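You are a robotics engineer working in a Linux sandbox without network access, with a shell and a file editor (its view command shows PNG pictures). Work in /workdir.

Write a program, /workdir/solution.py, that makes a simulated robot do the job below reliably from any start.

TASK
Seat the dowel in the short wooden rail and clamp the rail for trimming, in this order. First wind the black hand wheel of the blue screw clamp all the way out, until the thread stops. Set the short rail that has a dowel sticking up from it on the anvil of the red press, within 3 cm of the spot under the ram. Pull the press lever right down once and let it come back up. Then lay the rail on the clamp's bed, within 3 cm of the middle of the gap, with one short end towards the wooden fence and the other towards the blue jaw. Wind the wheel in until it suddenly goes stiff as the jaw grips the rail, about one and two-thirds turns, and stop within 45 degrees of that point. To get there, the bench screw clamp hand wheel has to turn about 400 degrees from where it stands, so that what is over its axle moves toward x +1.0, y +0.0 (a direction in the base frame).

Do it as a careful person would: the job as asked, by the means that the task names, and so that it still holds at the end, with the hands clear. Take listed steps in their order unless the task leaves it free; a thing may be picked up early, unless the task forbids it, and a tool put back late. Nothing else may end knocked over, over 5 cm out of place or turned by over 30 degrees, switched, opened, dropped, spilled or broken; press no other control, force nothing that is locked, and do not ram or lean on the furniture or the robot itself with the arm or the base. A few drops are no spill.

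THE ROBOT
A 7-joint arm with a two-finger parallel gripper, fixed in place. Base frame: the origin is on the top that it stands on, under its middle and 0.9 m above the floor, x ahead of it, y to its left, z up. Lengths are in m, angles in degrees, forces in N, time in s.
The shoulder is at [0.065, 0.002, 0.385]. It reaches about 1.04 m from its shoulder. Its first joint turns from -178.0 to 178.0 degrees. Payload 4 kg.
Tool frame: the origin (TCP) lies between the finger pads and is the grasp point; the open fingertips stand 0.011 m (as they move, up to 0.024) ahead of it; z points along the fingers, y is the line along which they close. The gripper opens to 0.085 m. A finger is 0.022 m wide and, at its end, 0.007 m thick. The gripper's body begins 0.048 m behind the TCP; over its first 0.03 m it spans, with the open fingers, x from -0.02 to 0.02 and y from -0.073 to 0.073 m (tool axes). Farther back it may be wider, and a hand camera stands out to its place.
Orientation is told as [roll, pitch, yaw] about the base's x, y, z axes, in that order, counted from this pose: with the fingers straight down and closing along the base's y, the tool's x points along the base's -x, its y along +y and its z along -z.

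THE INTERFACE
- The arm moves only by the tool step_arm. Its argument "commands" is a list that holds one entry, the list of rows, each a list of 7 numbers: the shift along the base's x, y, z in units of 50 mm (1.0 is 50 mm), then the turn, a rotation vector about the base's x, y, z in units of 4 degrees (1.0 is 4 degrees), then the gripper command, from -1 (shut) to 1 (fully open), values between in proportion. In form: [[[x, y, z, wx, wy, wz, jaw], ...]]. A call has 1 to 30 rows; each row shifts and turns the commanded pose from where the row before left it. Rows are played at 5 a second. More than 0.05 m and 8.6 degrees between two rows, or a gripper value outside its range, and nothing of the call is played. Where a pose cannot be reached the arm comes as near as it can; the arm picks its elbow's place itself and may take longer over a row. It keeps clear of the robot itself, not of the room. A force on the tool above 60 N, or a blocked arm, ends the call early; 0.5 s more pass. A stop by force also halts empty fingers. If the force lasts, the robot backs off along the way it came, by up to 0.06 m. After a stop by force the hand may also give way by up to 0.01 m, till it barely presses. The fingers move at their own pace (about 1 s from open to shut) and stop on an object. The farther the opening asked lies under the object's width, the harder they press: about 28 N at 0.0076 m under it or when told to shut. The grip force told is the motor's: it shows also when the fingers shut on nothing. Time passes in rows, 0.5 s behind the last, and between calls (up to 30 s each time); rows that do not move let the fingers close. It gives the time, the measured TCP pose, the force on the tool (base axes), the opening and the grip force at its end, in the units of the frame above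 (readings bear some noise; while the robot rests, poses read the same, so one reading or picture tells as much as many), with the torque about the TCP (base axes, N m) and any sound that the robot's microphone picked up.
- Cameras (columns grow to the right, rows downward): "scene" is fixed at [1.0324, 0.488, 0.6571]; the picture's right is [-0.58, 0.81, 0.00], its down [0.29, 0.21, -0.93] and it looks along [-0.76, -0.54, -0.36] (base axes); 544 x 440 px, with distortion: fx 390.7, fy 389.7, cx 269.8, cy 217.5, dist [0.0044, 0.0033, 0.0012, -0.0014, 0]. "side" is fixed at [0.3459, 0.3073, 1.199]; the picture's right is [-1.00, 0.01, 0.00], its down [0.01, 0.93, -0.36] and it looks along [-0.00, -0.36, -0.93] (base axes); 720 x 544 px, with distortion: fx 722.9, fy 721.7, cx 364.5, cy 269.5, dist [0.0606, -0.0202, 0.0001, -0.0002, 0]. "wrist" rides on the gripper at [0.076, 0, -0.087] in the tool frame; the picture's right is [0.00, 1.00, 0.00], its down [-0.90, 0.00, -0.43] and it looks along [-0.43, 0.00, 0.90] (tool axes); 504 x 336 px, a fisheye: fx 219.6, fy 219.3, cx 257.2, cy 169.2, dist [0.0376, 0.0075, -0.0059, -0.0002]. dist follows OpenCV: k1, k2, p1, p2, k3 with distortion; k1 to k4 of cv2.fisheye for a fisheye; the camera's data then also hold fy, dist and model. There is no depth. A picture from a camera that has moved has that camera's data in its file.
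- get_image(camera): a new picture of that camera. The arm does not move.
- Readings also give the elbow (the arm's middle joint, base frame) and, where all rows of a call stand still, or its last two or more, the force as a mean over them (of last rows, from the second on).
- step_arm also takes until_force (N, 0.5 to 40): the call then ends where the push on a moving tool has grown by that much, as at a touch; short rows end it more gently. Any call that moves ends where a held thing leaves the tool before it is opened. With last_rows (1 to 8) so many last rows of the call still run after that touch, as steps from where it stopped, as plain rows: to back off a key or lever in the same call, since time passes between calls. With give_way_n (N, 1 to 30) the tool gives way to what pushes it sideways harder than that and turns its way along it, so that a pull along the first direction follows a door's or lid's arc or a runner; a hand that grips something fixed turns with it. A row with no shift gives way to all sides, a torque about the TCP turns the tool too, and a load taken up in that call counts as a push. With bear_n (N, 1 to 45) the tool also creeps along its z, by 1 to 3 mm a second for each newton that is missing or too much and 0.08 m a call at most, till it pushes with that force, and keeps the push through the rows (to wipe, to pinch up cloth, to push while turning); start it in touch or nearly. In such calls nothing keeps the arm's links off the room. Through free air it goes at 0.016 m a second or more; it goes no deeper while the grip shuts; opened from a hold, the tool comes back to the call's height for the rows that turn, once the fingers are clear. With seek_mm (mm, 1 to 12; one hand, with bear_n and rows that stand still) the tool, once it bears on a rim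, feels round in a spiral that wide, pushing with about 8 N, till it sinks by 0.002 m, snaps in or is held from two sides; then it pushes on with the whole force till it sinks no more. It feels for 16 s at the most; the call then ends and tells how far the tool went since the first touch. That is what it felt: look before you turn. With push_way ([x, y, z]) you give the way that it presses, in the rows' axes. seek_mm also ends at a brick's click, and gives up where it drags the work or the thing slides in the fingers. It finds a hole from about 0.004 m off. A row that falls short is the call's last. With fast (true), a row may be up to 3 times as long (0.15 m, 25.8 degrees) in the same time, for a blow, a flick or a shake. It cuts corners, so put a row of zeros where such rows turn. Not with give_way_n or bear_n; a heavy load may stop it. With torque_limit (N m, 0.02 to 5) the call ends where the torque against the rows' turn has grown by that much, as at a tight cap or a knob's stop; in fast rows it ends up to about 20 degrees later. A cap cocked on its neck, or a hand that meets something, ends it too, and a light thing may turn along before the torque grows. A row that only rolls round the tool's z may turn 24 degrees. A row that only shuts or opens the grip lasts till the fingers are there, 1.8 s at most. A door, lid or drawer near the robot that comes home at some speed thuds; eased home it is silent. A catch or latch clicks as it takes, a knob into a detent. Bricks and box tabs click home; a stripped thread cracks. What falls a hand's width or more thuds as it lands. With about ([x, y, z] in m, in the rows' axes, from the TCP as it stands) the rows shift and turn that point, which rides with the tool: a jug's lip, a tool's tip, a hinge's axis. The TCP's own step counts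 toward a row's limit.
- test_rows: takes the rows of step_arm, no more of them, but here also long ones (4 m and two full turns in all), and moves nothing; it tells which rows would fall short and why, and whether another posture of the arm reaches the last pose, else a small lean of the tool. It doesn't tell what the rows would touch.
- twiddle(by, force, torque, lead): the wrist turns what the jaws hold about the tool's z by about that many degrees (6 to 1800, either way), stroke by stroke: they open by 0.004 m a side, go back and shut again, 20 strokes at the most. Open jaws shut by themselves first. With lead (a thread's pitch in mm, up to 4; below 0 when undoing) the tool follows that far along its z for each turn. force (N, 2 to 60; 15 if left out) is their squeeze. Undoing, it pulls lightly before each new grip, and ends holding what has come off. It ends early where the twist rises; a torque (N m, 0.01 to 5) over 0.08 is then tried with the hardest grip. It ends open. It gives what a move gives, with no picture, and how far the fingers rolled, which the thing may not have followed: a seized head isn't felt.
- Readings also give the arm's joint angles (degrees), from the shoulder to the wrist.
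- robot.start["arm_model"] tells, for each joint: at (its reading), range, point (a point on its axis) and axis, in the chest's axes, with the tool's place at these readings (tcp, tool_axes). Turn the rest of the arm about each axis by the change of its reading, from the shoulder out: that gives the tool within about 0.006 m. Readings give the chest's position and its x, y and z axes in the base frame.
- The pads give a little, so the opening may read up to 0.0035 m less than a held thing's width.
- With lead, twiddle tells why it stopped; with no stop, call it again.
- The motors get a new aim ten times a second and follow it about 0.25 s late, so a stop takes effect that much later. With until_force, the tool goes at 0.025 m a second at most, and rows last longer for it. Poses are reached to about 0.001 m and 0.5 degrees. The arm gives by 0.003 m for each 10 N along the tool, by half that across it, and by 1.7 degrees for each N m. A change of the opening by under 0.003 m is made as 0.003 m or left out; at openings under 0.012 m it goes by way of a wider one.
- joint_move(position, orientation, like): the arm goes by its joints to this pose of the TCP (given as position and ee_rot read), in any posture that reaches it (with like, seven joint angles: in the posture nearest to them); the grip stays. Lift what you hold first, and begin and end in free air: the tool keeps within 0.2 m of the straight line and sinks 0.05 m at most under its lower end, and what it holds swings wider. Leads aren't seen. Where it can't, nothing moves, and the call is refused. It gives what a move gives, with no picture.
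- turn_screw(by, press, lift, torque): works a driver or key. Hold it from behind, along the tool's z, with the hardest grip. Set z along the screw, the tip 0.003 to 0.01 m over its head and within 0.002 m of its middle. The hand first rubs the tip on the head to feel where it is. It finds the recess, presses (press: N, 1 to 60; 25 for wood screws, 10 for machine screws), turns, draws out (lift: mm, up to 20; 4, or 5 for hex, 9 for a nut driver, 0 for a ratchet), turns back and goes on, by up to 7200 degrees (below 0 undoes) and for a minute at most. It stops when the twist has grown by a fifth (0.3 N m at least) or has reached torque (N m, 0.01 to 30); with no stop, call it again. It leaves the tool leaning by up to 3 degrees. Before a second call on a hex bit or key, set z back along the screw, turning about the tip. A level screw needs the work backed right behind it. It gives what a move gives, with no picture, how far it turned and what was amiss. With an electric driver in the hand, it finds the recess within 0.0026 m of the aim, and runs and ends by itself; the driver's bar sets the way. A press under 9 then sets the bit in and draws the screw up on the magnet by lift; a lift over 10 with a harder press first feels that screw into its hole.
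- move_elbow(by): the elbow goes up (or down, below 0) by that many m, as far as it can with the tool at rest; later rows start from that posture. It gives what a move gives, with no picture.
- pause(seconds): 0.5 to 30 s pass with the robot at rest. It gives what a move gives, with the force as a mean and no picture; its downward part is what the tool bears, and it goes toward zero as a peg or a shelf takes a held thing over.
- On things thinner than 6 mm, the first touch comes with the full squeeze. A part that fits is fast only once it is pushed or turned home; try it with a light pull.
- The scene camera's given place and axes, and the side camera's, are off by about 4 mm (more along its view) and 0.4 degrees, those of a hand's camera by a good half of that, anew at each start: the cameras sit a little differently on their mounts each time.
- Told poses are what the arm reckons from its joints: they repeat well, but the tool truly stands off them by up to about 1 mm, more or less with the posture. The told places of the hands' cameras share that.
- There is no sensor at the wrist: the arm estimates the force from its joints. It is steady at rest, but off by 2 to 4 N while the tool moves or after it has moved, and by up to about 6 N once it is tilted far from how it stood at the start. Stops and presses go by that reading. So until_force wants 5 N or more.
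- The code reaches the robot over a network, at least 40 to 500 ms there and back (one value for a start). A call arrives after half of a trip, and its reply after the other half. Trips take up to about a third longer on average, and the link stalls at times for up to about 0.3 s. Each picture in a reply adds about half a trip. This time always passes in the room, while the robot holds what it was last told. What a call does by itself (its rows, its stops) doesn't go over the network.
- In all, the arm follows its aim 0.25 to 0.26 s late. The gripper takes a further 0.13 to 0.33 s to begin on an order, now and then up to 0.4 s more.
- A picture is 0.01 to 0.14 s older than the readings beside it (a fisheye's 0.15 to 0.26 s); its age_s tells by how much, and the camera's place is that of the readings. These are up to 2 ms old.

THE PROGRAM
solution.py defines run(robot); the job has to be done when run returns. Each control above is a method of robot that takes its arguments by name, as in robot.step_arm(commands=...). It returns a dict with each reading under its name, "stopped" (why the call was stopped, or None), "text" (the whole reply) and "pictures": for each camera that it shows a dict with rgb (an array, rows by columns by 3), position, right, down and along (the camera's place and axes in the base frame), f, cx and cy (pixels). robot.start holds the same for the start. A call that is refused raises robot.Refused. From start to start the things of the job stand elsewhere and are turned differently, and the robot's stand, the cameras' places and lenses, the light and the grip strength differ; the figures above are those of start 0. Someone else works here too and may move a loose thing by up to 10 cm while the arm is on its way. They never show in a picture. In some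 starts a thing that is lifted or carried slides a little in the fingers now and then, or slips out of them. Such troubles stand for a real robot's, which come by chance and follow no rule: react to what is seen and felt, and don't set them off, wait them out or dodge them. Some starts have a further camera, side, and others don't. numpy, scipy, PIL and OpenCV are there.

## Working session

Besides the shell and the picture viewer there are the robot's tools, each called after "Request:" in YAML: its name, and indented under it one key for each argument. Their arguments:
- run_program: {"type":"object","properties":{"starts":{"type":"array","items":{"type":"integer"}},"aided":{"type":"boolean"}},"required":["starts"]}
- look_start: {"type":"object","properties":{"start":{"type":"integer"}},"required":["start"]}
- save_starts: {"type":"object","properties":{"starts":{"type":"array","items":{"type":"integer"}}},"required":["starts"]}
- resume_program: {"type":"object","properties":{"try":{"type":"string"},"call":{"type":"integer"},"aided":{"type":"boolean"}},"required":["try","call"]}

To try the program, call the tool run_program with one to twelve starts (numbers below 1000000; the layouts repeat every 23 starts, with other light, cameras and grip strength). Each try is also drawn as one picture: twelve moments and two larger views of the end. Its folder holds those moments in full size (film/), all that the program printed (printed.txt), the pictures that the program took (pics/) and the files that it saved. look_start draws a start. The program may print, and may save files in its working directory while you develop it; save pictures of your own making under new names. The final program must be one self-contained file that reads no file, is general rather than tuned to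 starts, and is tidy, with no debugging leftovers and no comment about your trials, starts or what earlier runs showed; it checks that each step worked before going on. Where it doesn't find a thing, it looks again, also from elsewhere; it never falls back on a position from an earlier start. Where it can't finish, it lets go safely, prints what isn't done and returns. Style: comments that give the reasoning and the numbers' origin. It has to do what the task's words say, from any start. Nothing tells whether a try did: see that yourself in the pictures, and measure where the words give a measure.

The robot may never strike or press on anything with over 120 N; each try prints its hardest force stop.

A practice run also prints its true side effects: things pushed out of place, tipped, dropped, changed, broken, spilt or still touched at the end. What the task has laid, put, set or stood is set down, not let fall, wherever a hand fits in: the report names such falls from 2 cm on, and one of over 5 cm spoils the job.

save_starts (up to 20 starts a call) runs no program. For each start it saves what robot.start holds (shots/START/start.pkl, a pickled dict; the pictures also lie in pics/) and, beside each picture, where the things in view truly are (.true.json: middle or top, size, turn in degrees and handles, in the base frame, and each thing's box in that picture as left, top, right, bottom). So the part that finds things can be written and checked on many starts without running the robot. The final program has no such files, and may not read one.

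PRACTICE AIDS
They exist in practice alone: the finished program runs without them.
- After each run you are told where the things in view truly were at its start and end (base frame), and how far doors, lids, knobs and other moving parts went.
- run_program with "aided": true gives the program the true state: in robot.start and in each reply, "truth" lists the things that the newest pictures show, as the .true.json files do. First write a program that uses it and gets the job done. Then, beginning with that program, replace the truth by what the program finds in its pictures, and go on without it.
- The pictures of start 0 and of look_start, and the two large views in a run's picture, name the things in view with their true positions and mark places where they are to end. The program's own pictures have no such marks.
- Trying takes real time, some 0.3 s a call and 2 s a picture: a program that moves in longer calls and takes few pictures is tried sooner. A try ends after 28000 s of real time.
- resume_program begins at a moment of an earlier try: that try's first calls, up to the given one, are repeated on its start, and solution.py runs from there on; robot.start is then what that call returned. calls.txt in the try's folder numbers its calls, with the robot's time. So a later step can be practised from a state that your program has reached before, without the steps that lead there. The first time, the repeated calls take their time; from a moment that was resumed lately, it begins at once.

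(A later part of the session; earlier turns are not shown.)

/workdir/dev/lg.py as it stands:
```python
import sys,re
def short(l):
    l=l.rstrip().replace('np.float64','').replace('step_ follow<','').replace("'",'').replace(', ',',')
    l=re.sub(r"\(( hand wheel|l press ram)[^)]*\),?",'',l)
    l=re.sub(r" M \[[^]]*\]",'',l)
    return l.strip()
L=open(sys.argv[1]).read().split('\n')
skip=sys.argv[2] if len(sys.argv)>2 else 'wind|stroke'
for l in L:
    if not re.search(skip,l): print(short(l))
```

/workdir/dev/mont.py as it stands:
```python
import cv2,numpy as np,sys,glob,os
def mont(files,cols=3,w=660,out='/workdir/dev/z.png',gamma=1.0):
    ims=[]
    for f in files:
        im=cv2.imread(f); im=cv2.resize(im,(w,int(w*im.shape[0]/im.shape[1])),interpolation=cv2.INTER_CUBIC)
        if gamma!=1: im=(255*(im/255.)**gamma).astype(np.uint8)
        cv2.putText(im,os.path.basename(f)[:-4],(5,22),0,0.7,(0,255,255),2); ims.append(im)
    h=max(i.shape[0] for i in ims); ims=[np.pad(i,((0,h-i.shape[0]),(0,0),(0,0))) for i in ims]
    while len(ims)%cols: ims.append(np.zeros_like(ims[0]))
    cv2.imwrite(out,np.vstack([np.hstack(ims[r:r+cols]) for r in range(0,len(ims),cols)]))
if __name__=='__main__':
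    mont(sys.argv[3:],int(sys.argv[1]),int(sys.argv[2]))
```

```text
truly, at the start (base frame, m): bench screw clamp hand wheel middle [0.11, 0.311, 0.04], turned to 400.0 degrees (shut 0.0, open 1800.0); rail with a started dowel middle [0.355, 0.362, 0.015], turned 135.0 degrees; press anvil top [0.509, 0.339, 0.03], turned -135.0 degrees; dowel press lever middle [0.506, 0.272, 0.348], turned to -0.0 degrees (shut 0.0, open 100.0); clamp bed top [0.329, 0.095, 0.018], turned -135.0 degrees; dowel press ram middle [0.509, 0.339, 0.22], slid to -0.0 (shut 0.0, open 0.056)
truly, at the end (base frame, m): bench screw clamp hand wheel middle [0.116, 0.311, 0.045], turned to 603.3 degrees (shut 0.0, open 1800.0); rail with a started dowel middle [0.335, 0.102, 0.033], turned 135.0 degrees; press anvil top [0.509, 0.339, 0.03], turned -135.0 degrees; dowel press lever middle [0.506, 0.272, 0.348], turned to -0.0 degrees (shut 0.0, open 100.0); clamp bed top [0.329, 0.095, 0.018], turned -135.0 degrees; beech dowel middle [0.335, 0.102, 0.039], slid to 0.016 (shut 0.0, open 0.016); bench screw clamp jaw middle [0.249, 0.175, 0.039], slid to 0.0134 (shut 0.0, open 0.04); pine block with wet glue on its edge middle [0.495, -0.071, 0.019], turned 45.0 degrees; dowel press ram middle [0.509, 0.339, 0.22], slid to 0.0 (shut 0.0, open 0.056); plain pine block middle [0.566, -0.142, 0.019], turned 45.0 degrees
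truly, parts that move: bench screw clamp hand wheel turns from 0 (shut) to 1800 (open) degrees: 400 at the start, -0 to 603.7 on the way, 603.3 at the end; dowel press lever turns from 0 (shut) to 100 (open) degrees: -0 at the start, -0 to 79.7 on the way, -0 at the end; dowel press ram slides from 0 (shut) to 56 (open) mm: -0 at the start, -0 to 44.6 on the way, 0 at the end; beech dowel slides from 0 (shut) to 16 (open) mm: 0 at the start, 0 to 16 on the way, 16 at the end; bench screw clamp jaw slides from 0 (shut) to 40 (open) mm: 8.9 at the start, -0 to 13.4 on the way, 13.4 at the end
31.9 [0.1142, 0.3128, 0.0437] [-53.1, -9.7, -33.0] F [0.7, 3.5, -2.6] M [-0.3, 0.05, 0.31] 0.07 36.5 [64, 76, -18, 76, 7, 83, 61] 
  #189 step_ follow<stroke<wind 332.7 [0.1142, 0.3127, 0.0437] [-50.4, -10.2, -33.5] F [-0.6, 3.7, -2.9] M [-0.35, -0.09, 0.28] 0.07 35.8 [64, 74, -17, 78, 8, 80, 60] 
  #190 step_ follow<stroke<wind 333.4 [0.1142, 0.3126, 0.0439] [-47.3, -10.8, -34.1] F [-1.0, 4.0, -5.0] M [-0.45, 0.01, 0.33] 0.07 36.9 [64, 72, -17, 81, 8, 76, 59] 
  #191 step_ follow<stroke<wind 334.2 [0.1142, 0.3125, 0.0439] [-44.8, -11.3, -34.5] F [0.2, 5.4, -5.8] M [-0.69, 0.12, 0.2] 0.07 37.1 [65, 70, -17, 84, 8, 73, 58] 
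  #192 step_ follow<stroke<wind 334.9 [0.1141, 0.3124, 0.044] [-42.5, -11.7, -35.0] F [1.7, 5.6, -7.8] M [-0.8, 0.5, 0.12] 0.07 36.7 [65, 69, -16, 86, 9, 70, 56] 
  #193 step_ follow<stroke<wind 335.7 [0.1141, 0.3123, 0.0441] [-40.5, -12.0, -35.5] F [4.1, 8.4, -5.3] M [-1.21, 1.15, 0.32] 0.07 36.5 [66, 67, -15, 88, 8, 68, 56] 
  #194 step_ follow<grip<wind 337.9 [0.1141, 0.3123, 0.0441] [-40.7, -11.9, -35.4] F [-1.1, 1.8, -1.7] M [-0.26, 0.04, 0.19] 0.0852 0.1 [66, 68, -15, 88, 8, 68, 56] 
  #195 step_ follow<swing_open<wind 338.6 [0.1128, 0.3114, 0.0456] [-32.4, -13.2, -36.9] F [-1.6, 2.5, -2.8] M [-0.56, -0.09, 0.25] 0.0852 0.0 [68, 63, -16, 96, 12, 59, 50] 
  #196 step_ follow<draw_back<wind 340.2 [0.1313, 0.366, 0.1277] [-32.5, -13.1, -37.0] F [-1.0, 2.2, -1.1] M [-0.26, -0.13, 0.23] 0.0852 0.0 [67, 57, -18, 84, 10, 75, 52] 
  #197 joint swing_to<raise_elbow<wind 341.7 [0.1329, 0.366, 0.1278] [-32.9, -12.9, -36.9] F [-1.2, 1.2, -2.4] M [-0.3, -0.06, 0.22] 0.0852 0.1 [76, 56, 0, 84, -2, 75, 64] 
  #199 pic wrist [(' hand wheel', 603.3), ('arted dowel', ([0.335, 0.102, 0.033], 135.0, 0)), ('press lever', -0.0), ('beech dowel', 0.016), ('l press ram', 0.0)]
  == read_wheel 601 counted 611
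  #200 step_ follow<travel<find_rail 345.7 [0.3188, 0.1148, 0.1504] [-0.1, -14.6, -44.8] F [-1.5, 0.9, -1.5] M [-0.19, -0.26, 0.05] 0.0852 0.0 [55, 29, 20, 140, 25, 12, 73] 
  #201 joint swing_to<raise_elbow<travel 348.0 [0.3196, 0.1151, 0.1496] [-0.1, -15.0, -44.7] F [-0.7, 1.7, -2.7] M [-0.27, -0.17, 0.13] 0.0852 0.0 [40, 28, 1, 139, 54, 18, 44] 
  #203 pic wrist [(' hand wheel', 603.3), ('arted dowel', ([0.335, 0.102, 0.033], 135.0, 0)), ('press lever', -0.0), ('beech dowel', 0.016), ('l press ram', 0.0)]
  == see_rail True ([0.333, 0.1034, 0.018], np.float64(44.9), np.float64(0.0))
The rail is clamped; the wheel went stiff after 601 degrees.
Done.

start 17: the program ran to its end; ended at 209 s after 124 calls; force stops 0; side effects: none; picture: runs/013_start17/film.png
truly, at the start (base frame, m): bench screw clamp hand wheel middle [0.11, 0.311, 0.04], turned to 400.0 degrees (shut 0.0, open 1800.0); rail with a started dowel middle [0.362, 0.392, 0.015], turned 135.0 degrees; press anvil top [0.509, 0.339, 0.03], turned -135.0 degrees; dowel press lever middle [0.506, 0.272, 0.348], turned to -0.0 degrees (shut 0.0, open 100.0); clamp bed top [0.329, 0.095, 0.018], turned -135.0 degrees
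truly, at the end (base frame, m): bench screw clamp hand wheel middle [0.103, 0.317, 0.042], turned to 0.0 degrees (shut 0.0, open 1800.0); rail with a started dowel middle [0.543, 0.344, 0.045], turned 135.0 degrees; press anvil top [0.509, 0.339, 0.03], turned -135.0 degrees; dowel press lever middle [0.506, 0.272, 0.348], turned to -0.0 degrees (shut 0.0, open 100.0); clamp bed top [0.329, 0.095, 0.018], turned -135.0 degrees; dowel press ram middle [0.509, 0.339, 0.22], slid to 0.0 (shut 0.0, open 0.056); beech dowel middle [0.543, 0.344, 0.051], slid to 0.016 (shut 0.0, open 0.016); bench screw clamp jaw middle [0.24, 0.184, 0.039], slid to 0.0 (shut 0.0, open 0.04); rough-ended batten middle [0.657, 0.685, 0.01], turned 45.0 degrees
truly, parts that move: bench screw clamp hand wheel turns from 0 (shut) to 1800 (open) degrees: 400 at the start, 0 to 400.3 on the way, 0 at the end; dowel press lever turns from 0 (shut) to 100 (open) degrees: -0 at the start, -0 to 79.6 on the way, -0 at the end; dowel press ram slides from 0 (shut) to 56 (open) mm: -0 at the start, -0 to 44.6 on the way, 0 at the end; beech dowel slides from 0 (shut) to 16 (open) mm: 0 at the start, 0 to 16 on the way, 16 at the end; bench screw clamp jaw slides from 0 (shut) to 40 (open) mm: 8.9 at the start, 0 to 8.9 on the way, 0 at the end
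', 0.0), ('beech dowel', 0.016)]
  == see_rail True ([0.5139, 0.3385, 0.03], np.float64(45.8), np.float64(0.0))
  #111 step_ follow<travel<pick 191.1 [0.4492, 0.4008, 0.1516] [0.1, -30.2, -44.7] F [0.5, -0.1, -1.5] M [0.01, 0.0, -0.17] 0.0853 0.1 [61, 55, 0, 76, 34, 62, 54] 
  #113 pic wrist [(' hand wheel', 0.0), ('arted dowel', ([0.512, 0.339, 0.045], 136.0, 0)), ('press lever', -0.0), ('l press ram', 0.0), ('beech dowel', 0.016)]
  == see_rail True ([0.5136, 0.3386, 0.03], np.float64(45.7), np.float64(0.0))
  #114 step_ follow<grip<pick 194.2 [0.4491, 0.4011, 0.1513] [0.1, -30.3, -44.7] F [0.6, -0.2, -1.6] M [0.03, -0.03, -0.18] 0.0853 0.1 [61, 55, 0, 76, 34, 62, 54] 
  #115 step_ follow<move_in<pick 195.5 [0.4675, 0.3839, 0.108] [0.0, -30.3, -44.7] F [-0.3, 0.3, -0.8] M [0.0, -0.02, 0.14] 0.0853 0.1 [59, 59, 0, 78, 35, 57, 53] 
  #116 step_ follow<feel<move_in 198.7 [0.4888, 0.3722, 0.0688] [1.9, -30.1, -45.1] F [-2.0, 0.5, -0.7] M [-0.03, -0.26, 0.01] 0.0856 0.9 [58, 62, 2, 79, 38, 50, 51] stopped in row 12: the force on the tool changed by as much as was asked; the commanded pose now lies on the row's line, as far along as the tool got
  #117 step_ follow<grip<let_go 199.5 [0.4888, 0.3722, 0.0688] [1.8, -30.1, -45.1] F [-2.0, 0.7, -0.3] M [-0.05, -0.29, 0.03] 0.0856 0.6 [58, 62, 2, 79, 38, 50, 51] 
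  #118 step_ follow<draw_back<let_go 201.3 [0.4464, 0.4083, 0.1634] [1.6, -30.1, -45.0] F [1.7, -0.8, -3.6] M [-0.08, -0.05, -0.12] 0.0848 0.1 [61, 54, -1, 76, 34, 63, 54] 
  #119 step_ follow<grip<let_go 202.2 [0.4467, 0.4082, 0.1632] [1.6, -30.1, -45.0] F [1.3, -0.8, -3.4] M [-0.06, -0.11, -0.09] 0.0853 0.0 [61, 54, -1, 76, 34, 63, 54] 
  #120 step_ follow<travel<find_rail 203.1 [0.4435, 0.4097, 0.1407] [-0.2, -30.3, -45.0] F [-1.0, -1.0, -1.5] M [0.11, -0.13, 0.22] 0.0853 0.1 [62, 57, -1, 74, 34, 63, 53] 
  #122 pic wrist [(' hand wheel', 0.0), ('arted dowel', ([0.543, 0.344, 0.045], 135.0, 0)), ('press lever', -0.0), ('l press ram', 0.0), ('beech dowel', 0.016)]
  == see_rail True ([0.5452, 0.3441, 0.03], np.float64(44.7), np.float64(0.0))
Stopped: the rail lies where the hand cannot take it. Not done: clamp the rail
  #123 step_ follow<grip<give_up 207.4 [0.4434, 0.4094, 0.1403] [-0.3, -30.2, -44.9] F [-0.9, -1.1, -1.4] M [0.13, -0.12, 0.2] 0.0853 0.0 [61, 57, -1, 74, 34, 63, 53] 
  #124 step_ follow<draw_back<give_up 208.9 [0.4148, 0.4383, 0.2097] [-0.1, -30.1, -44.9] F [0.7, -1.5, -2.2] M [0.12, 0.09, -0.14] 0.0853 0.0 [64, 52, -3, 69, 32, 73, 55]

start 18: the program ran to its end; ended at 395 s after 202 calls; force stops 0; side effects: none; picture: runs/013_start18/film.png
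truly, at the start (base frame, m): bench screw clamp hand wheel middle [0.11, 0.311, 0.04], turned to 400.0 degrees (shut 0.0, open 1800.0); rail with a started dowel middle [0.309, 0.35, 0.015], turned 135.0 degrees; press anvil top [0.509, 0.339, 0.03], turned -135.0 degrees; dowel press lever middle [0.506, 0.272, 0.348], turned to -0.0 degrees (shut 0.0, open 100.0); clamp bed top [0.329, 0.095, 0.018], turned -135.0 degrees
truly, at the end (base frame, m): bench screw clamp hand wheel middle [0.116, 0.311, 0.045], turned to 602.7 degrees (shut 0.0, open 1800.0); rail with a started dowel middle [0.336, 0.103, 0.033], turned 135.0 degrees; press anvil top [0.509, 0.339, 0.03], turned -135.0 degrees; dowel press lever middle [0.506, 0.272, 0.348], turned to -0.0 degrees (shut 0.0, open 100.0); clamp bed top [0.329, 0.095, 0.018], turned -135.0 degrees; beech dowel middle [0.336, 0.103, 0.039], slid to 0.016 (shut 0.0, open 0.016); bench screw clamp jaw middle [0.249, 0.175, 0.039], slid to 0.0134 (shut 0.0, open 0.04); pine block with wet glue on its edge middle [0.495, -0.071, 0.019], turned 45.0 degrees; dowel press ram middle [0.509, 0.339, 0.22], slid to 0.0 (shut 0.0, open 0.056); plain pine block middle [0.566, -0.142, 0.019], turned 45.0 degrees
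truly, parts that move: bench screw clamp hand wheel turns from 0 (shut) to 1800 (open) degrees: 400 at the start, -0 to 603 on the way, 602.7 at the end; dowel press lever turns from 0 (shut) to 100 (open) degrees: -0 at the start, -0 to 79.7 on the way, -0 at the end; dowel press ram slides from 0 (shut) to 56 (open) mm: -0 at the start, -0 to 44.6 on the way, 0 at the end; beech dowel slides from 0 (shut) to 16 (open) mm: 0 at the start, 0 to 16 on the way, 16 at the end; bench screw clamp jaw slides from 0 (shut) to 40 (open) mm: 8.9 at the start, 0 to 13.4 on the way, 13.4 at the end
nd 374.1 [0.1153, 0.3132, 0.0439] [-56.2, -8.6, -32.5] F [-0.8, 0.4, 0.9] M [0.11, -0.09, -0.14] 0.0694 41.8 [64, 78, -17, 72, 6, 87, 63] 
  #188 step_ follow<stroke<wind 375.1 [0.1153, 0.313, 0.044] [-53.4, -9.2, -32.9] F [-0.4, 0.8, 1.6] M [0.09, -0.02, -0.05] 0.0694 40.9 [64, 76, -17, 75, 6, 84, 62] 
  #189 step_ follow<stroke<wind 376.0 [0.1153, 0.3129, 0.0442] [-50.3, -9.8, -33.4] F [1.3, 2.0, 0.5] M [-0.14, 0.2, -0.09] 0.0694 41.6 [64, 74, -17, 78, 7, 80, 61] 
  #190 step_ follow<stroke<wind 377.0 [0.1152, 0.3128, 0.0443] [-47.9, -10.3, -33.9] F [-0.2, 1.2, 0.9] M [0.01, 0.05, -0.01] 0.0694 41.2 [64, 72, -16, 81, 7, 77, 60] 
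  #191 step_ follow<stroke<wind 377.9 [0.1152, 0.3127, 0.0444] [-45.5, -10.7, -34.3] F [1.5, 1.6, 1.6] M [-0.08, 0.55, -0.2] 0.0694 41.1 [65, 71, -16, 83, 8, 74, 59] 
  #192 step_ follow<stroke<wind 378.9 [0.1147, 0.3124, 0.044] [-43.3, -11.2, -34.7] F [2.4, 3.6, -1.5] M [-0.77, 1.04, -0.08] 0.0694 40.6 [66, 69, -15, 85, 8, 71, 58] 
  #193 step_ follow<grip<wind 381.1 [0.1148, 0.3124, 0.044] [-43.6, -11.1, -34.6] F [-0.1, 0.2, 1.4] M [0.1, 0.02, -0.09] 0.085 0.1 [66, 69, -16, 85, 8, 72, 58] 
  #194 step_ follow<swing_open<wind 382.2 [0.1137, 0.3121, 0.0453] [-32.3, -12.9, -36.6] F [1.2, 0.2, 0.1] M [0.12, 0.12, -0.26] 0.085 0.0 [69, 62, -14, 96, 10, 58, 52] 
  #195 step_ follow<draw_back<wind 384.0 [0.1318, 0.3661, 0.1277] [-32.5, -12.9, -36.7] F [0.1, -0.8, -1.1] M [0.05, 0.08, -0.24] 0.085 0.0 [68, 57, -16, 84, 9, 75, 54] 
  #196 joint swing_to<raise_elbow<wind 385.6 [0.1331, 0.3663, 0.1279] [-33.0, -12.8, -36.6] F [0.0, -1.1, 0.3] M [0.28, -0.06, -0.25] 0.085 0.1 [76, 56, -1, 84, -2, 75, 64] 
  #198 pic wrist [(' hand wheel', 602.7), ('arted dowel', ([0.336, 0.103, 0.033], 135.0, 0)), ('press lever', -0.0), ('beech dowel', 0.016), ('l press ram', 0.0)]
  == read_wheel 600 counted 608
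  #199 step_ follow<travel<find_rail 390.2 [0.3195, 0.1153, 0.1496] [-0.2, -14.7, -44.9] F [-0.2, 0.0, 0.5] M [0.05, -0.18, 0.03] 0.085 0.1 [55, 29, 20, 140, 24, 12, 74] 
  #200 joint swing_to<raise_elbow<travel 392.8 [0.3203, 0.1151, 0.1503] [-0.1, -14.8, -45.0] F [0.0, -0.9, 0.1] M [0.31, -0.09, 0.02] 0.085 0.0 [40, 28, 1, 139, 52, 18, 45] 
  #202 pic wrist [(' hand wheel', 602.7), ('arted dowel', ([0.336, 0.103, 0.033], 135.0, 0)), ('press lever', -0.0), ('beech dowel', 0.016), ('l press ram', 0.0)]
  == see_rail True ([0.3356, 0.1041, 0.018], np.float64(45.2), np.float64(0.0))
The rail is clamped; the wheel went stiff after 600 degrees.
Done.

start 19: the program ran to its end; ended at 449 s after 269 calls; force stops 0; side effects: none; picture: runs/013_start19/film.png
truly, at the start (base frame, m): bench screw clamp hand wheel middle [0.11, 0.311, 0.04], turned to 400.0 degrees (shut 0.0, open 1800.0); rail with a started dowel middle [0.219, 0.313, 0.015], turned 135.0 degrees; press anvil top [0.509, 0.339, 0.03], turned -135.0 degrees; dowel press lever middle [0.506, 0.272, 0.348], turned to -0.0 degrees (shut 0.0, open 100.0); clamp bed top [0.329, 0.095, 0.018], turned -135.0 degrees
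truly, at the end (base frame, m): bench screw clamp hand wheel middle [0.116, 0.311, 0.045], turned to 603.6 degrees (shut 0.0, open 1800.0); rail with a started dowel middle [0.336, 0.102, 0.033], turned 135.0 degrees; press anvil top [0.509, 0.339, 0.03], turned -135.0 degrees; dowel press lever middle [0.506, 0.272, 0.348], turned to -0.0 degrees (shut 0.0, open 100.0); clamp bed top [0.329, 0.095, 0.018], turned -135.0 degrees; beech dowel middle [0.336, 0.102, 0.039], slid to 0.016 (shut 0.0, open 0.016); bench screw clamp jaw middle [0.249, 0.175, 0.039], slid to 0.0134 (shut 0.0, open 0.04); pine block with wet glue on its edge middle [0.495, -0.071, 0.019], turned 45.0 degrees; dowel press ram middle [0.509, 0.339, 0.22], slid to 0.0 (shut 0.0, open 0.056); plain pine block middle [0.566, -0.142, 0.019], turned 45.0 degrees; lag screw middle [0.458, -0.227, 0.369], turned -138.0 degrees; lag screw middle [0.433, -0.252, 0.369], turned -133.0 degrees
truly, parts that move: bench screw clamp hand wheel turns from 0 (shut) to 1800 (open) degrees: 400 at the start, 0 to 603.6 on the way, 603.6 at the end; dowel press lever turns from 0 (shut) to 100 (open) degrees: -0 at the start, -0 to 79.7 on the way, -0 at the end; dowel press ram slides from 0 (shut) to 56 (open) mm: -0 at the start, -0 to 44.6 on the way, 0 at the end; beech dowel slides from 0 (shut) to 16 (open) mm: 0 at the start, 0 to 16 on the way, 16 at the end; bench screw clamp jaw slides from 0 (shut) to 40 (open) mm: 8.9 at the start, 0 to 13.4 on the way, 13.4 at the end
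.1161, 0.3136, 0.0446] [-54.7, -9.0, -32.8] F [1.4, 0.1, 2.5] M [-0.61, 0.68, 0.1] 0.0716 30.9 [66, 76, -13, 74, 3, 85, 65] 
  #255 step_ follow<stroke<wind 432.1 [0.1158, 0.3132, 0.0444] [-52.4, -9.5, -33.2] F [1.5, 0.0, -0.1] M [-0.81, 0.85, 0.09] 0.0712 30.5 [66, 75, -13, 76, 3, 82, 65] 
  #256 step_ follow<stroke<wind 432.9 [0.1149, 0.3122, 0.0435] [-49.4, -10.1, -33.9] F [0.6, -1.5, -1.6] M [-0.79, 0.67, 0.07] 0.0708 28.5 [66, 73, -13, 79, 4, 78, 63] 
  #257 step_ follow<stroke<wind 434.4 [0.115, 0.3126, 0.044] [-45.5, -10.5, -34.7] F [-2.5, -0.4, -1.7] M [-0.35, 0.47, 0.07] 0.07 26.5 [67, 70, -12, 83, 4, 73, 62] 
  #258 step_ follow<stroke<wind 435.1 [0.115, 0.3127, 0.0441] [-43.4, -10.8, -35.1] F [-2.0, 2.1, -3.0] M [-0.79, 0.8, 0.05] 0.0696 25.7 [67, 69, -12, 85, 4, 71, 61] 
  #259 step_ follow<stroke<wind 435.9 [0.115, 0.3126, 0.0443] [-41.2, -11.3, -35.5] F [-2.1, 2.9, -3.6] M [-1.09, 1.06, 0.1] 0.0696 25.2 [68, 67, -12, 87, 5, 68, 60] 
  #260 step_ follow<grip<wind 438.0 [0.1147, 0.3124, 0.0448] [-38.7, -11.6, -36.1] F [-0.8, 0.1, -1.6] M [-0.1, -0.08, 0.1] 0.0852 0.0 [68, 66, -12, 90, 5, 65, 59] 
  #261 step_ follow<swing_open<wind 438.7 [0.115, 0.312, 0.0447] [-33.0, -12.7, -37.2] F [-0.3, 0.6, -0.9] M [-0.07, 0.07, -0.01] 0.0852 0.1 [70, 62, -10, 95, 6, 58, 56] 
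  #262 step_ follow<draw_back<wind 440.3 [0.1327, 0.3671, 0.1273] [-32.9, -12.7, -37.3] F [-1.0, 0.9, -1.7] M [-0.24, -0.08, -0.01] 0.0852 0.1 [70, 57, -10, 84, 5, 75, 57] 
  #263 joint swing_to<raise_elbow<wind 441.5 [0.1343, 0.3667, 0.1282] [-33.1, -12.7, -36.8] F [0.0, 0.1, -1.4] M [-0.18, -0.02, 0.04] 0.0852 0.1 [76, 56, -1, 84, -2, 75, 64] 
  #265 pic wrist [(' hand wheel', 603.6), ('arted dowel', ([0.336, 0.102, 0.033], 135.0, 0)), ('press lever', -0.0), ('beech dowel', 0.016), ('l press ram', 0.0)]
  == read_wheel 601 counted 611
  #266 step_ follow<travel<find_rail 445.4 [0.3199, 0.1137, 0.1496] [0.4, -14.7, -45.5] F [-0.9, 0.2, -1.8] M [-0.3, -0.12, -0.03] 0.0852 0.1 [55, 29, 20, 140, 26, 11, 73] 
  #267 joint swing_to<raise_elbow<travel 447.7 [0.3209, 0.1153, 0.1495] [-0.2, -14.9, -45.3] F [-0.9, 0.6, -2.2] M [-0.25, -0.14, 0.05] 0.0852 0.0 [40, 28, 0, 139, 52, 19, 44] 
  #269 pic wrist [(' hand wheel', 603.6), ('arted dowel', ([0.336, 0.102, 0.033], 135.0, 0)), ('press lever', -0.0), ('beech dowel', 0.016), ('l press ram', 0.0)]
  == see_rail True ([0.3352, 0.1024, 0.018], np.float64(45.2), np.float64(0.0))
The rail is clamped; the wheel went stiff after 601 degrees.
Done.

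start 20: the program ran to its end; ended at 378 s after 214 calls; force stops 0; side effects: none; picture: runs/013_start20/film.png
truly, at the start (base frame, m): bench screw clamp hand wheel middle [0.11, 0.311, 0.04], turned to 400.0 degrees (shut 0.0, open 1800.0); rail with a started dowel middle [0.318, 0.431, 0.015], turned 135.0 degrees; press anvil top [0.509, 0.339, 0.03], turned -135.0 degrees; dowel press lever middle [0.506, 0.272, 0.348], turned to -0.0 degrees (shut 0.0, open 100.0); clamp bed top [0.329, 0.095, 0.018], turned -135.0 degrees; tile levelling wedge middle [0.454, -0.225, 0.516], turned -138.0 degrees; mending plate middle [0.46, -0.227, 0.436], turned -136.0 degrees; mending plate middle [0.434, -0.249, 0.436], turned -136.0 degrees; second left screw drawer middle [0.467, -0.261, 0.525], slid to 0.0 (shut 0.0, open 0.125); top left screw drawer middle [0.467, -0.261, 0.598], slid to 0.0 (shut 0.0, open 0.125); third left screw drawer middle [0.467, -0.261, 0.452], slid to 0.0 (shut 0.0, open 0.125); brass cabinet knob middle [0.375, -0.288, 0.521], turned -117.0 degrees; lag screw middle [0.458, -0.227, 0.369], turned -138.0 degrees; magnetic catch middle [0.364, -0.29, 0.441], turned -136.0 degrees; lag screw middle [0.433, -0.252, 0.369], turned -133.0 degrees; bottom left screw drawer middle [0.467, -0.261, 0.379], slid to 0.0 (shut 0.0, open 0.125)
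truly, at the end (base frame, m): bench screw clamp hand wheel middle [0.116, 0.311, 0.045], turned to 603.4 degrees (shut 0.0, open 1800.0); rail with a started dowel middle [0.335, 0.101, 0.033], turned 135.0 degrees; press anvil top [0.509, 0.339, 0.03], turned -135.0 degrees; dowel press lever middle [0.506, 0.272, 0.348], turned to -0.0 degrees (shut 0.0, open 100.0); clamp bed top [0.329, 0.095, 0.018], turned -135.0 degrees; beech dowel middle [0.335, 0.101, 0.039], slid to 0.016 (shut 0.0, open 0.016); bench screw clamp jaw middle [0.249, 0.175, 0.039], slid to 0.0134 (shut 0.0, open 0.04); pine block with wet glue on its edge middle [0.495, -0.071, 0.019], turned 45.0 degrees; dowel press ram middle [0.509, 0.339, 0.22], slid to 0.0 (shut 0.0, open 0.056); plain pine block middle [0.566, -0.142, 0.019], turned 45.0 degrees
truly, parts that move: bench screw clamp hand wheel turns from 0 (shut) to 1800 (open) degrees: 400 at the start, -0 to 603.4 on the way, 603.4 at the end; dowel press lever turns from 0 (shut) to 100 (open) degrees: -0 at the start, -0 to 79.7 on the way, -0 at the end; second left screw drawer slides from 0 (shut) to 125 (open) mm: 0 at the start, 0 to 0 on the way, 0 at the end; top left screw drawer slides from 0 (shut) to 125 (open) mm: 0 at the start, 0 to 0 on the way, 0 at the end; third left screw drawer slides from 0 (shut) to 125 (open) mm: 0 at the start, 0 to 0 on the way, 0 at the end; bottom left screw drawer slides from 0 (shut) to 125 (open) mm: 0 at the start, 0 to 0 on the way, 0 at the end; dowel press ram slides from 0 (shut) to 56 (open) mm: -0 at the start, -0 to 44.6 on the way, 0 at the end; beech dowel slides from 0 (shut) to 16 (open) mm: 0 at the start, 0 to 16 on the way, 16 at the end
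 0.3127, 0.0435] [-53.9, -8.9, -33.1] F [2.1, 3.5, -2.2] M [-0.68, 0.63, -0.02] 0.0704 30.5 [62, 77, -19, 75, 8, 84, 61] 
  #200 step_ follow<stroke<wind 362.4 [0.1149, 0.3126, 0.0436] [-51.1, -9.4, -33.6] F [3.9, 2.9, -4.9] M [-0.68, 0.86, -0.15] 0.0704 31.1 [63, 75, -19, 78, 8, 81, 60] 
  #201 step_ follow<stroke<wind 363.2 [0.1144, 0.3122, 0.0432] [-48.5, -9.9, -34.0] F [4.7, 5.3, -4.6] M [-0.62, 0.79, -0.08] 0.0701 29.3 [63, 73, -19, 80, 9, 77, 59] 
  #202 step_ follow<stroke<wind 363.9 [0.1139, 0.3117, 0.0427] [-45.7, -10.5, -34.5] F [4.8, 5.3, -7.5] M [-0.83, 0.83, -0.17] 0.0691 28.5 [64, 71, -18, 83, 9, 74, 58] 
  #203 step_ follow<stroke<wind 364.7 [0.1136, 0.3114, 0.0422] [-43.2, -10.9, -34.9] F [2.6, 6.3, -8.0] M [-0.58, 0.5, 0.19] 0.0698 28.2 [64, 70, -18, 86, 10, 71, 56] 
  #204 step_ follow<stroke<wind 365.5 [0.1134, 0.3111, 0.0419] [-41.2, -11.4, -35.3] F [4.2, 6.8, -9.7] M [-1.46, 1.47, -0.06] 0.0698 28.2 [65, 68, -17, 88, 9, 68, 56] 
  #205 step_ follow<grip<wind 366.6 [0.1138, 0.3115, 0.0459] [-38.6, -11.7, -35.8] F [1.6, 2.5, -2.4] M [-0.43, 0.34, -0.03] 0.0853 0.1 [66, 66, -16, 90, 10, 66, 55] 
  #206 step_ follow<swing_open<wind 367.4 [0.1138, 0.3107, 0.045] [-33.2, -12.5, -37.0] F [2.7, 1.1, -1.5] M [-0.41, 0.41, -0.05] 0.0853 0.0 [67, 63, -16, 95, 11, 59, 52] 
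  #207 step_ follow<draw_back<wind 368.9 [0.1316, 0.3656, 0.1274] [-33.1, -12.6, -37.0] F [1.6, 0.9, -1.4] M [-0.25, 0.21, 0.04] 0.0853 0.0 [67, 58, -17, 84, 10, 76, 53] 
  #208 joint swing_to<raise_elbow<wind 370.5 [0.1324, 0.3659, 0.1283] [-33.1, -12.6, -36.7] F [2.5, -0.5, -2.1] M [-0.12, 0.39, -0.11] 0.0853 0.1 [76, 56, -1, 84, -2, 75, 64] 
  #210 pic wrist [(' hand wheel', 603.4), ('arted dowel', ([0.335, 0.101, 0.033], 135.0, 0)), ('press lever', -0.0), ('beech dowel', 0.016), ('l press ram', 0.0)]
  == read_wheel 603 counted 611
  #211 step_ follow<travel<find_rail 374.7 [0.3196, 0.1148, 0.1503] [0.3, -14.9, -45.1] F [2.1, 1.7, -0.6] M [-0.44, 0.35, -0.05] 0.0853 0.1 [56, 29, 21, 140, 26, 11, 73] 
  #212 joint swing_to<raise_elbow<travel 377.0 [0.3191, 0.1145, 0.1499] [-0.1, -15.1, -45.0] F [1.6, 0.5, 0.6] M [-0.2, 0.23, 0.12] 0.0853 0.1 [40, 28, 1, 140, 54, 18, 43] 
  #214 pic wrist [(' hand wheel', 603.4), ('arted dowel', ([0.335, 0.101, 0.033], 135.0, 0)), ('press lever', -0.0), ('beech dowel', 0.016), ('l press ram', 0.0)]
  == see_rail True ([0.3339, 0.1021, 0.018], np.float64(45.1), np.float64(0.0))
The rail is clamped; the wheel went stiff after 603 degrees.
Done.

start 21: the program ran to its end; ended at 429 s after 214 calls; force stops 0; side effects: none; picture: runs/013_start21/film.png
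truly, at the start (base frame, m): bench screw clamp hand wheel middle [0.297, 0.142, 0.04], turned to 400.0 degrees (shut 0.0, open 1800.0); rail with a started dowel middle [0.471, 0.007, 0.015], turned 90.0 degrees; press anvil top [0.6, -0.12, 0.03], turned 180.0 degrees; dowel press lever middle [0.551, -0.165, 0.348], turned to -0.0 degrees (shut 0.0, open 100.0); clamp bed top [0.3, -0.165, 0.018], turned 180.0 degrees; dowel press ram middle [0.6, -0.12, 0.22], slid to -0.0 (shut 0.0, open 0.056)
truly, at the end (base frame, m): bench screw clamp hand wheel middle [0.301, 0.138, 0.045], turned to 603.7 degrees (shut 0.0, open 1800.0); rail with a started dowel middle [0.306, -0.165, 0.033], turned 90.0 degrees; press anvil top [0.6, -0.12, 0.03], turned 180.0 degrees; dowel press lever middle [0.551, -0.165, 0.348], turned to -0.0 degrees (shut 0.0, open 100.0); clamp bed top [0.3, -0.165, 0.018], turned 180.0 degrees; beech dowel middle [0.306, -0.165, 0.039], slid to 0.016 (shut 0.0, open 0.016); bench screw clamp jaw middle [0.3, -0.053, 0.039], slid to 0.0134 (shut 0.0, open 0.04); pine block with wet glue on its edge middle [0.3, -0.4, 0.019], turned 0.0 degrees; dowel press ram middle [0.6, -0.12, 0.22], slid to 0.0 (shut 0.0, open 0.056); plain pine block middle [0.3, -0.5, 0.019], turned 0.0 degrees; lag screw middle [0.164, -0.485, 0.369], turned 177.0 degrees; lag screw middle [0.128, -0.485, 0.369], turned -178.0 degrees
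truly, parts that move: bench screw clamp hand wheel turns from 0 (shut) to 1800 (open) degrees: 400 at the start, -0 to 603.7 on the way, 603.7 at the end; dowel press lever turns from 0 (shut) to 100 (open) degrees: -0 at the start, -0 to 79.7 on the way, -0 at the end; dowel press ram slides from 0 (shut) to 56 (open) mm: -0 at the start, -0 to 44.6 on the way, 0 at the end; beech dowel slides from 0 (shut) to 16 (open) mm: 0 at the start, 0 to 16 on the way, 16 at the end; bench screw clamp jaw slides from 0 (shut) to 40 (open) mm: 8.9 at the start, 0 to 13.4 on the way, 13.4 at the end
.3012, 0.1431, 0.0432] [-53.7, -9.4, -77.7] F [3.2, 4.8, -7.1] M [-0.27, 0.05, 0.55] 0.0695 35.1 [13, 75, -21, 83, 12, 79, 60] 
  #200 step_ follow<stroke<wind 409.2 [0.3012, 0.143, 0.0433] [-50.7, -10.1, -78.2] F [4.2, 5.7, -7.7] M [-0.15, -0.04, 0.45] 0.0695 34.8 [13, 73, -21, 86, 13, 76, 58] 
  #201 step_ follow<stroke<wind 410.2 [0.3011, 0.1429, 0.0433] [-48.0, -10.6, -78.7] F [4.1, 5.4, -7.3] M [-0.16, 0.27, 0.36] 0.0695 34.7 [14, 72, -21, 88, 14, 72, 57] 
  #202 step_ follow<stroke<wind 411.2 [0.3011, 0.1429, 0.0434] [-45.4, -10.9, -79.3] F [5.4, 5.1, -6.8] M [0.05, 0.5, 0.41] 0.0695 34.9 [14, 70, -20, 91, 14, 69, 56] 
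  #203 step_ follow<stroke<wind 412.1 [0.3009, 0.1428, 0.0434] [-43.5, -11.2, -79.7] F [6.8, 5.8, -8.2] M [-0.01, 1.01, 0.49] 0.0695 34.8 [14, 68, -20, 93, 14, 67, 55] 
  #204 step_ follow<stroke<wind 413.1 [0.3007, 0.1427, 0.0431] [-41.1, -11.7, -80.2] F [7.7, 4.9, -9.7] M [0.07, 1.55, 0.33] 0.0695 34.2 [15, 67, -20, 95, 15, 64, 54] 
  #205 step_ follow<grip<wind 415.2 [0.3005, 0.1418, 0.045] [-38.6, -12.5, -80.7] F [0.4, 2.0, -1.5] M [-0.23, -0.15, 0.37] 0.0852 0.2 [16, 65, -19, 97, 16, 61, 52] 
  #206 step_ follow<swing_open<wind 416.2 [0.3004, 0.142, 0.045] [-33.2, -13.2, -81.9] F [1.9, 1.8, -1.3] M [-0.33, 0.08, 0.18] 0.0852 0.1 [17, 62, -18, 102, 17, 55, 48] 
  #207 step_ follow<draw_back<wind 418.0 [0.3517, 0.168, 0.1277] [-33.1, -13.1, -82.0] F [0.0, 1.6, -1.5] M [-0.45, -0.13, 0.21] 0.0852 0.1 [16, 56, -21, 92, 14, 72, 51] 
  #208 joint swing_to<raise_elbow<wind 419.8 [0.352, 0.1653, 0.1272] [-32.8, -12.8, -81.6] F [1.5, 2.6, -1.3] M [-0.54, 0.0, 0.45] 0.0852 0.0 [28, 53, -2, 93, 0, 70, 65] 
  #210 pic wrist [(' hand wheel', 603.7), ('arted dowel', ([0.306, -0.165, 0.033], 90.0, 0)), ('press lever', -0.0), ('beech dowel', 0.016), ('l press ram', 0.0)]
  == read_wheel 601 counted 611
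  #211 step_ follow<travel<find_rail 424.6 [0.3066, -0.1451, 0.1508] [-0.2, -14.5, -90.0] F [0.2, 3.4, 1.4] M [-0.58, -0.05, 0.14] 0.0852 0.0 [0, 28, 20, 142, 30, 9, 78] 
  #212 joint swing_to<raise_elbow<travel 427.4 [0.307, -0.1449, 0.1497] [-0.1, -14.8, -90.0] F [1.1, 2.7, 0.2] M [-0.59, 0.07, 0.16] 0.0852 0.1 [-15, 28, 0, 141, 63, 16, 43] 
  #214 pic wrist [(' hand wheel', 603.7), ('arted dowel', ([0.306, -0.165, 0.033], 90.0, 0)), ('press lever', -0.0), ('beech dowel', 0.016), ('l press ram', 0.0)]
  == see_rail True ([0.3057, -0.1638, 0.018], np.float64(0.3), np.float64(0.0))
The rail is clamped; the wheel went stiff after 601 degrees.
Done.

start 22: the program ran to its end; ended at 378 s after 223 calls; force stops 0; side effects: none; picture: runs/013_start22/film.png
truly, at the start (base frame, m): bench screw clamp hand wheel middle [0.11, 0.311, 0.04], turned to 400.0 degrees (shut 0.0, open 1800.0); rail with a started dowel middle [0.444, 0.537, 0.015], turned 135.0 degrees; press anvil top [0.509, 0.339, 0.03], turned -135.0 degrees; dowel press lever middle [0.506, 0.272, 0.348], turned to -0.0 degrees (shut 0.0, open 100.0); clamp bed top [0.329, 0.095, 0.018], turned -135.0 degrees
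truly, at the end (base frame, m): bench screw clamp hand wheel middle [0.116, 0.311, 0.045], turned to 603.7 degrees (shut 0.0, open 1800.0); rail with a started dowel middle [0.336, 0.102, 0.033], turned 135.0 degrees; press anvil top [0.509, 0.339, 0.03], turned -135.0 degrees; dowel press lever middle [0.506, 0.272, 0.348], turned to -0.0 degrees (shut 0.0, open 100.0); clamp bed top [0.329, 0.095, 0.018], turned -135.0 degrees; beech dowel middle [0.336, 0.102, 0.039], slid to 0.016 (shut 0.0, open 0.016); bench screw clamp jaw middle [0.249, 0.175, 0.039], slid to 0.0134 (shut 0.0, open 0.04); pine block with wet glue on its edge middle [0.495, -0.071, 0.019], turned 45.0 degrees; dowel press ram middle [0.509, 0.339, 0.22], slid to 0.0 (shut 0.0, open 0.056); plain pine block middle [0.566, -0.142, 0.019], turned 45.0 degrees
truly, parts that move: bench screw clamp hand wheel turns from 0 (shut) to 1800 (open) degrees: 400 at the start, -0 to 603.7 on the way, 603.7 at the end; dowel press lever turns from 0 (shut) to 100 (open) degrees: -0 at the start, -0 to 79.7 on the way, -0 at the end; dowel press ram slides from 0 (shut) to 56 (open) mm: -0 at the start, -0 to 44.6 on the way, 0 at the end; beech dowel slides from 0 (shut) to 16 (open) mm: 0 at the start, 0 to 16 on the way, 16 at the end; bench screw clamp jaw slides from 0 (shut) to 40 (open) mm: 8.9 at the start, 0 to 13.4 on the way, 13.4 at the end; disc sander stop key slides from 0 (shut) to 4 (open) mm: -0 at the start, -0 to -0 on the way, -0 at the end
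 0.0442] [-53.2, -9.5, -33.0] F [-1.2, 0.9, -1.0] M [-0.08, -0.19, 0.1] 0.0695 33.1 [66, 75, -12, 75, 2, 83, 66] 
  #209 step_ follow<stroke<wind 363.2 [0.1155, 0.3134, 0.0443] [-50.3, -10.1, -33.5] F [-1.4, 2.4, -0.7] M [-0.29, -0.17, 0.18] 0.0695 34.2 [67, 73, -12, 78, 3, 80, 64] 
  #210 step_ follow<stroke<wind 363.9 [0.1155, 0.3132, 0.0445] [-47.6, -10.6, -34.0] F [-0.8, 2.5, -0.4] M [-0.33, -0.09, 0.17] 0.0695 33.2 [67, 71, -11, 81, 3, 76, 64] 
  #211 step_ follow<stroke<wind 364.7 [0.1155, 0.3129, 0.0445] [-45.1, -11.1, -34.5] F [0.4, 3.3, -0.1] M [-0.52, 0.09, 0.17] 0.0695 33.5 [68, 70, -11, 84, 3, 73, 62] 
  #212 step_ follow<stroke<wind 365.4 [0.1155, 0.3128, 0.0446] [-43.1, -11.4, -34.9] F [1.1, 3.6, -2.3] M [-0.69, 0.34, 0.05] 0.0695 33.7 [68, 68, -11, 85, 4, 71, 62] 
  #213 step_ follow<stroke<wind 366.3 [0.1152, 0.3125, 0.0444] [-41.1, -11.7, -35.3] F [2.5, 4.9, -3.2] M [-1.22, 0.94, -0.07] 0.0695 33.8 [69, 67, -11, 87, 4, 68, 61] 
  #214 step_ follow<grip<wind 367.4 [0.1147, 0.3127, 0.0448] [-38.1, -12.5, -35.9] F [-0.6, -0.7, 0.2] M [0.17, -0.3, -0.04] 0.0851 0.0 [70, 65, -10, 90, 4, 65, 59] 
  #215 step_ follow<swing_open<wind 368.2 [0.1142, 0.3123, 0.0463] [-32.6, -13.0, -36.7] F [-2.6, -1.3, 0.4] M [0.15, -0.45, 0.14] 0.0851 0.2 [72, 62, -9, 95, 6, 58, 57] 
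  #216 step_ follow<draw_back<wind 369.8 [0.1324, 0.3673, 0.1284] [-32.6, -12.9, -36.7] F [-1.4, 1.3, -0.3] M [-0.15, -0.41, 0.08] 0.0851 0.1 [71, 56, -11, 84, 5, 75, 57] 
  #217 joint swing_to<raise_elbow<wind 370.9 [0.1329, 0.3672, 0.1281] [-32.7, -12.9, -36.6] F [-1.5, 0.7, -0.4] M [-0.15, -0.38, 0.03] 0.0851 0.1 [76, 56, -1, 84, -2, 75, 64] 
  #219 pic wrist [(' hand wheel', 603.7), ('arted dowel', ([0.336, 0.102, 0.033], 135.0, 0)), ('press lever', -0.0), ('beech dowel', 0.016), ('l press ram', 0.0)]
  == read_wheel 601 counted 611
  #220 step_ follow<travel<find_rail 375.0 [0.3204, 0.1158, 0.1505] [-0.4, -14.5, -45.0] F [-0.4, -2.3, -0.7] M [0.15, -0.17, -0.12] 0.0851 0.1 [55, 29, 20, 139, 23, 13, 75] 
  #221 joint swing_to<raise_elbow<travel 377.3 [0.3201, 0.116, 0.1502] [-0.1, -15.0, -45.1] F [0.0, -1.7, -0.3] M [0.11, -0.12, -0.18] 0.0851 0.0 [40, 28, 0, 139, 53, 19, 44] 
  #223 pic wrist [(' hand wheel', 603.7), ('arted dowel', ([0.336, 0.102, 0.033], 135.0, 0)), ('press lever', -0.0), ('beech dowel', 0.016), ('l press ram', 0.0)]
  == see_rail True ([0.3354, 0.1049, 0.018], np.float64(45.2), np.float64(0.0))
The rail is clamped; the wheel went stiff after 601 degrees.
Done.
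```

```bash
cd /workdir/dev && python3 lg.py ../runs/013_start17/printed.txt | sed -n '22,200p' | cut -c1-210 | grep -v 'lead_lever\|lever_state' | tail -42; ls ../runs/013_start17/pics | grep png | tail -4
```

```text
#76 pic wrist [(arted dowel,([0.418,0.429,0.055],136.0,0)),(press lever,-0.0),(beech dowel,0.0),]
== sag -0.0005
#77 feel<carry 131.1 [0.4876,0.363,0.0661] [0.1,-29.8,-44.3] F [-0.1,-0.4,-2.6] 0.06 35.2 [57,62,3,80,36,50,53]
#78 lower<carry 133.0 [0.488,0.3631,0.0566] [0.2,-30.0,-44.3] F [-1.7,0.6,-0.5] 0.06 35.9 [58,63,3,79,37,50,52] stopped in row 5: the force on the tool changed by as much as was asked; the commanded pose now li
#79 grip<let_go 134.5 [0.4874,0.3636,0.0566] [0.2,-30.0,-44.3] F [-0.1,0.4,0.2] 0.0853 0.1 [58,63,3,79,37,50,52]
#80 draw_back<let_go 136.3 [0.4473,0.4016,0.1521] [0.1,-30.0,-44.2] F [1.4,0.2,-3.3] 0.0853 0.1 [61,55,0,77,33,62,55]
#81 grip<let_go 137.2 [0.4477,0.4015,0.1518] [0.1,-30.0,-44.3] F [1.3,0.3,-3.3] 0.0853 0.1 [61,55,0,77,33,62,55]
#82 travel<find_rail 138.0 [0.4426,0.4093,0.1405] [0.1,-30.1,-44.8] F [-0.3,1.5,-1.2] 0.0853 0.0 [62,56,0,75,33,62,54]
#84 pic wrist [(arted dowel,([0.512,0.339,0.045],136.0,0)),(press lever,-0.0),(beech dowel,0.0),]
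== see_rail True ([0.514,0.3385,0.03],(45.7),(0.0))
The rail lies under the ram.
#85 travel<pull_lever 145.5 [0.3254,0.3981,0.53] [-8.4,29.6,-138.6] F [0.8,-1.1,-2.7] 0.0853 0.0 [53,1,-2,91,-2,58,-11]
#86 travel<pull_lever 148.6 [0.4957,0.2286,0.5307] [-8.2,29.7,-138.3] F [-0.4,0.7,-1.8] 0.0853 0.0 [29,7,16,85,-25,68,36]
#87 joint swing_to<raise_elbow<travel 151.2 [0.4958,0.2284,0.5296] [-8.2,29.7,-138.3] F [-0.5,0.0,-2.3] 0.0853 0.0 [19,7,5,85,-23,67,34]
#88 move_in<pull_lever 152.0 [0.5017,0.2363,0.5132] [-8.2,29.7,-138.4] F [-0.2,-0.6,-1.1] 0.0853 0.0 [15,8,-1,86,-22,64,34]
#89 feel<move_in 155.0 [0.5187,0.2636,0.4609] [-8.2,29.6,-138.3] F [-1.2,-1.2,-1.1] 0.0853 0.0 [17,12,-2,90,-22,55,34]
#90 grip<pull_lever 156.9 [0.5182,0.2637,0.4613] [-8.2,29.7,-138.3] F [-1.7,0.3,-1.6] 0.0316 35.7 [17,12,-2,90,-22,55,34]
#103 grip<pull_lever 175.6 [0.516,0.2656,0.4615] [-7.1,29.9,-137.7] F [-0.7,-0.2,-3.1] 0.0848 0.1 [17,12,-4,91,-21,54,33]
#104 draw_back<pull_lever 177.2 [0.4931,0.2315,0.53] [-7.0,30.0,-137.7] F [-0.1,0.0,-1.8] 0.0848 0.0 [14,6,-2,85,-21,66,33]
The dowel is pressed home and the lever is back up.
#105 travel<find_rail 180.0 [0.3257,0.399,0.5299] [-7.0,29.9,-137.7] F [-0.6,-0.1,-3.0] 0.0853 0.0 [36,2,-21,90,1,58,-13]
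#106 joint swing_to<raise_elbow<travel 181.7 [0.3259,0.3989,0.5299] [-7.0,29.9,-137.7] F [-0.7,-0.4,-3.0] 0.0853 0.0 [36,2,-21,90,1,58,-13]
#107 travel<find_rail 185.5 [0.4423,0.41,0.1397] [-0.2,-30.0,-44.5] F [-0.4,0.1,-0.8] 0.0853 0.0 [54,58,-17,74,46,68,46]
#108 joint swing_to<raise_elbow<travel 187.1 [0.4432,0.4094,0.1403] [-0.1,-29.8,-44.6] F [0.2,-0.5,-2.4] 0.0853 0.1 [62,56,-1,75,33,62,54]
#110 pic wrist [(arted dowel,([0.512,0.339,0.045],136.0,0)),(press lever,-0.0),(beech dowel,0.016)]
== see_rail True ([0.5139,0.3385,0.03],(45.8),(0.0))
#111 travel<pick 191.1 [0.4492,0.4008,0.1516] [0.1,-30.2,-44.7] F [0.5,-0.1,-1.5] 0.0853 0.1 [61,55,0,76,34,62,54]
#113 pic wrist [(arted dowel,([0.512,0.339,0.045],136.0,0)),(press lever,-0.0),(beech dowel,0.016)]
== see_rail True ([0.5136,0.3386,0.03],(45.7),(0.0))
#114 grip<pick 194.2 [0.4491,0.4011,0.1513] [0.1,-30.3,-44.7] F [0.6,-0.2,-1.6] 0.0853 0.1 [61,55,0,76,34,62,54]
#115 move_in<pick 195.5 [0.4675,0.3839,0.108] [0.0,-30.3,-44.7] F [-0.3,0.3,-0.8] 0.0853 0.1 [59,59,0,78,35,57,53]
#116 feel<move_in 198.7 [0.4888,0.3722,0.0688] [1.9,-30.1,-45.1] F [-2.0,0.5,-0.7] 0.0856 0.9 [58,62,2,79,38,50,51] stopped in row 12: the force on the tool changed by as much as was asked; the commanded pose n
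#117 grip<let_go 199.5 [0.4888,0.3722,0.0688] [1.8,-30.1,-45.1] F [-2.0,0.7,-0.3] 0.0856 0.6 [58,62,2,79,38,50,51]
#118 draw_back<let_go 201.3 [0.4464,0.4083,0.1634] [1.6,-30.1,-45.0] F [1.7,-0.8,-3.6] 0.0848 0.1 [61,54,-1,76,34,63,54]
#119 grip<let_go 202.2 [0.4467,0.4082,0.1632] [1.6,-30.1,-45.0] F [1.3,-0.8,-3.4] 0.0853 0.0 [61,54,-1,76,34,63,54]
#120 travel<find_rail 203.1 [0.4435,0.4097,0.1407] [-0.2,-30.3,-45.0] F [-1.0,-1.0,-1.5] 0.0853 0.1 [62,57,-1,74,34,63,53]
#122 pic wrist [(arted dowel,([0.543,0.344,0.045],135.0,0)),(press lever,-0.0),(beech dowel,0.016)]
== see_rail True ([0.5452,0.3441,0.03],(44.7),(0.0))
Stopped: the rail lies where the hand cannot take it. Not done: clamp the rail
#123 grip<give_up 207.4 [0.4434,0.4094,0.1403] [-0.3,-30.2,-44.9] F [-0.9,-1.1,-1.4] 0.0853 0.0 [61,57,-1,74,34,63,53]
#124 draw_back<give_up 208.9 [0.4148,0.4383,0.2097] [-0.1,-30.1,-44.9] F [0.7,-1.5,-2.2] 0.0853 0.0 [64,52,-3,69,32,73,55]

105_wrist.png
136_wrist.png
139_wrist.png
149_wrist.png
```

```bash
cd /workdir/dev && python3 mont.py 2 700 $(ls ../runs/013_start17/pics/*_wrist.png | tail -2) && cat t9.py
```

```text
from mock import *
import sys
yaw=float(sys.argv[1]); ryaw=float(sys.argv[2]) if len(sys.argv)>2 else 0
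xs=np.arange(.30,.875,.02); ys=np.arange(.10,-.25,-.03)
print('      '+' '.join(f'{int(round(x*100))%100:02d}' for x in xs))
for y in ys:
    row=[]
    for x in xs:
        f,j=dry(yaw,flat(x,y,ryaw)); j.wheel=0; j.arm.aim=j.clamp@hand(.15,.22,.24,15)
        if distances(skin(rail_parts(j.rail,.022),.005),j.fixtures()).min()<0.001: row.append(' .'); continue
        try: r,g,o=j.choose_grip(PRESS_GRIP); row.append(' P' if g is PRESS_GRIP else '%2d'%[i for i,k in enumerate(OTHER_GRIPS) if k is g][0])
        except Unfinished: row.append(' X')
    print(f'{y:+.2f}',' '.join(row),flush=True)
```

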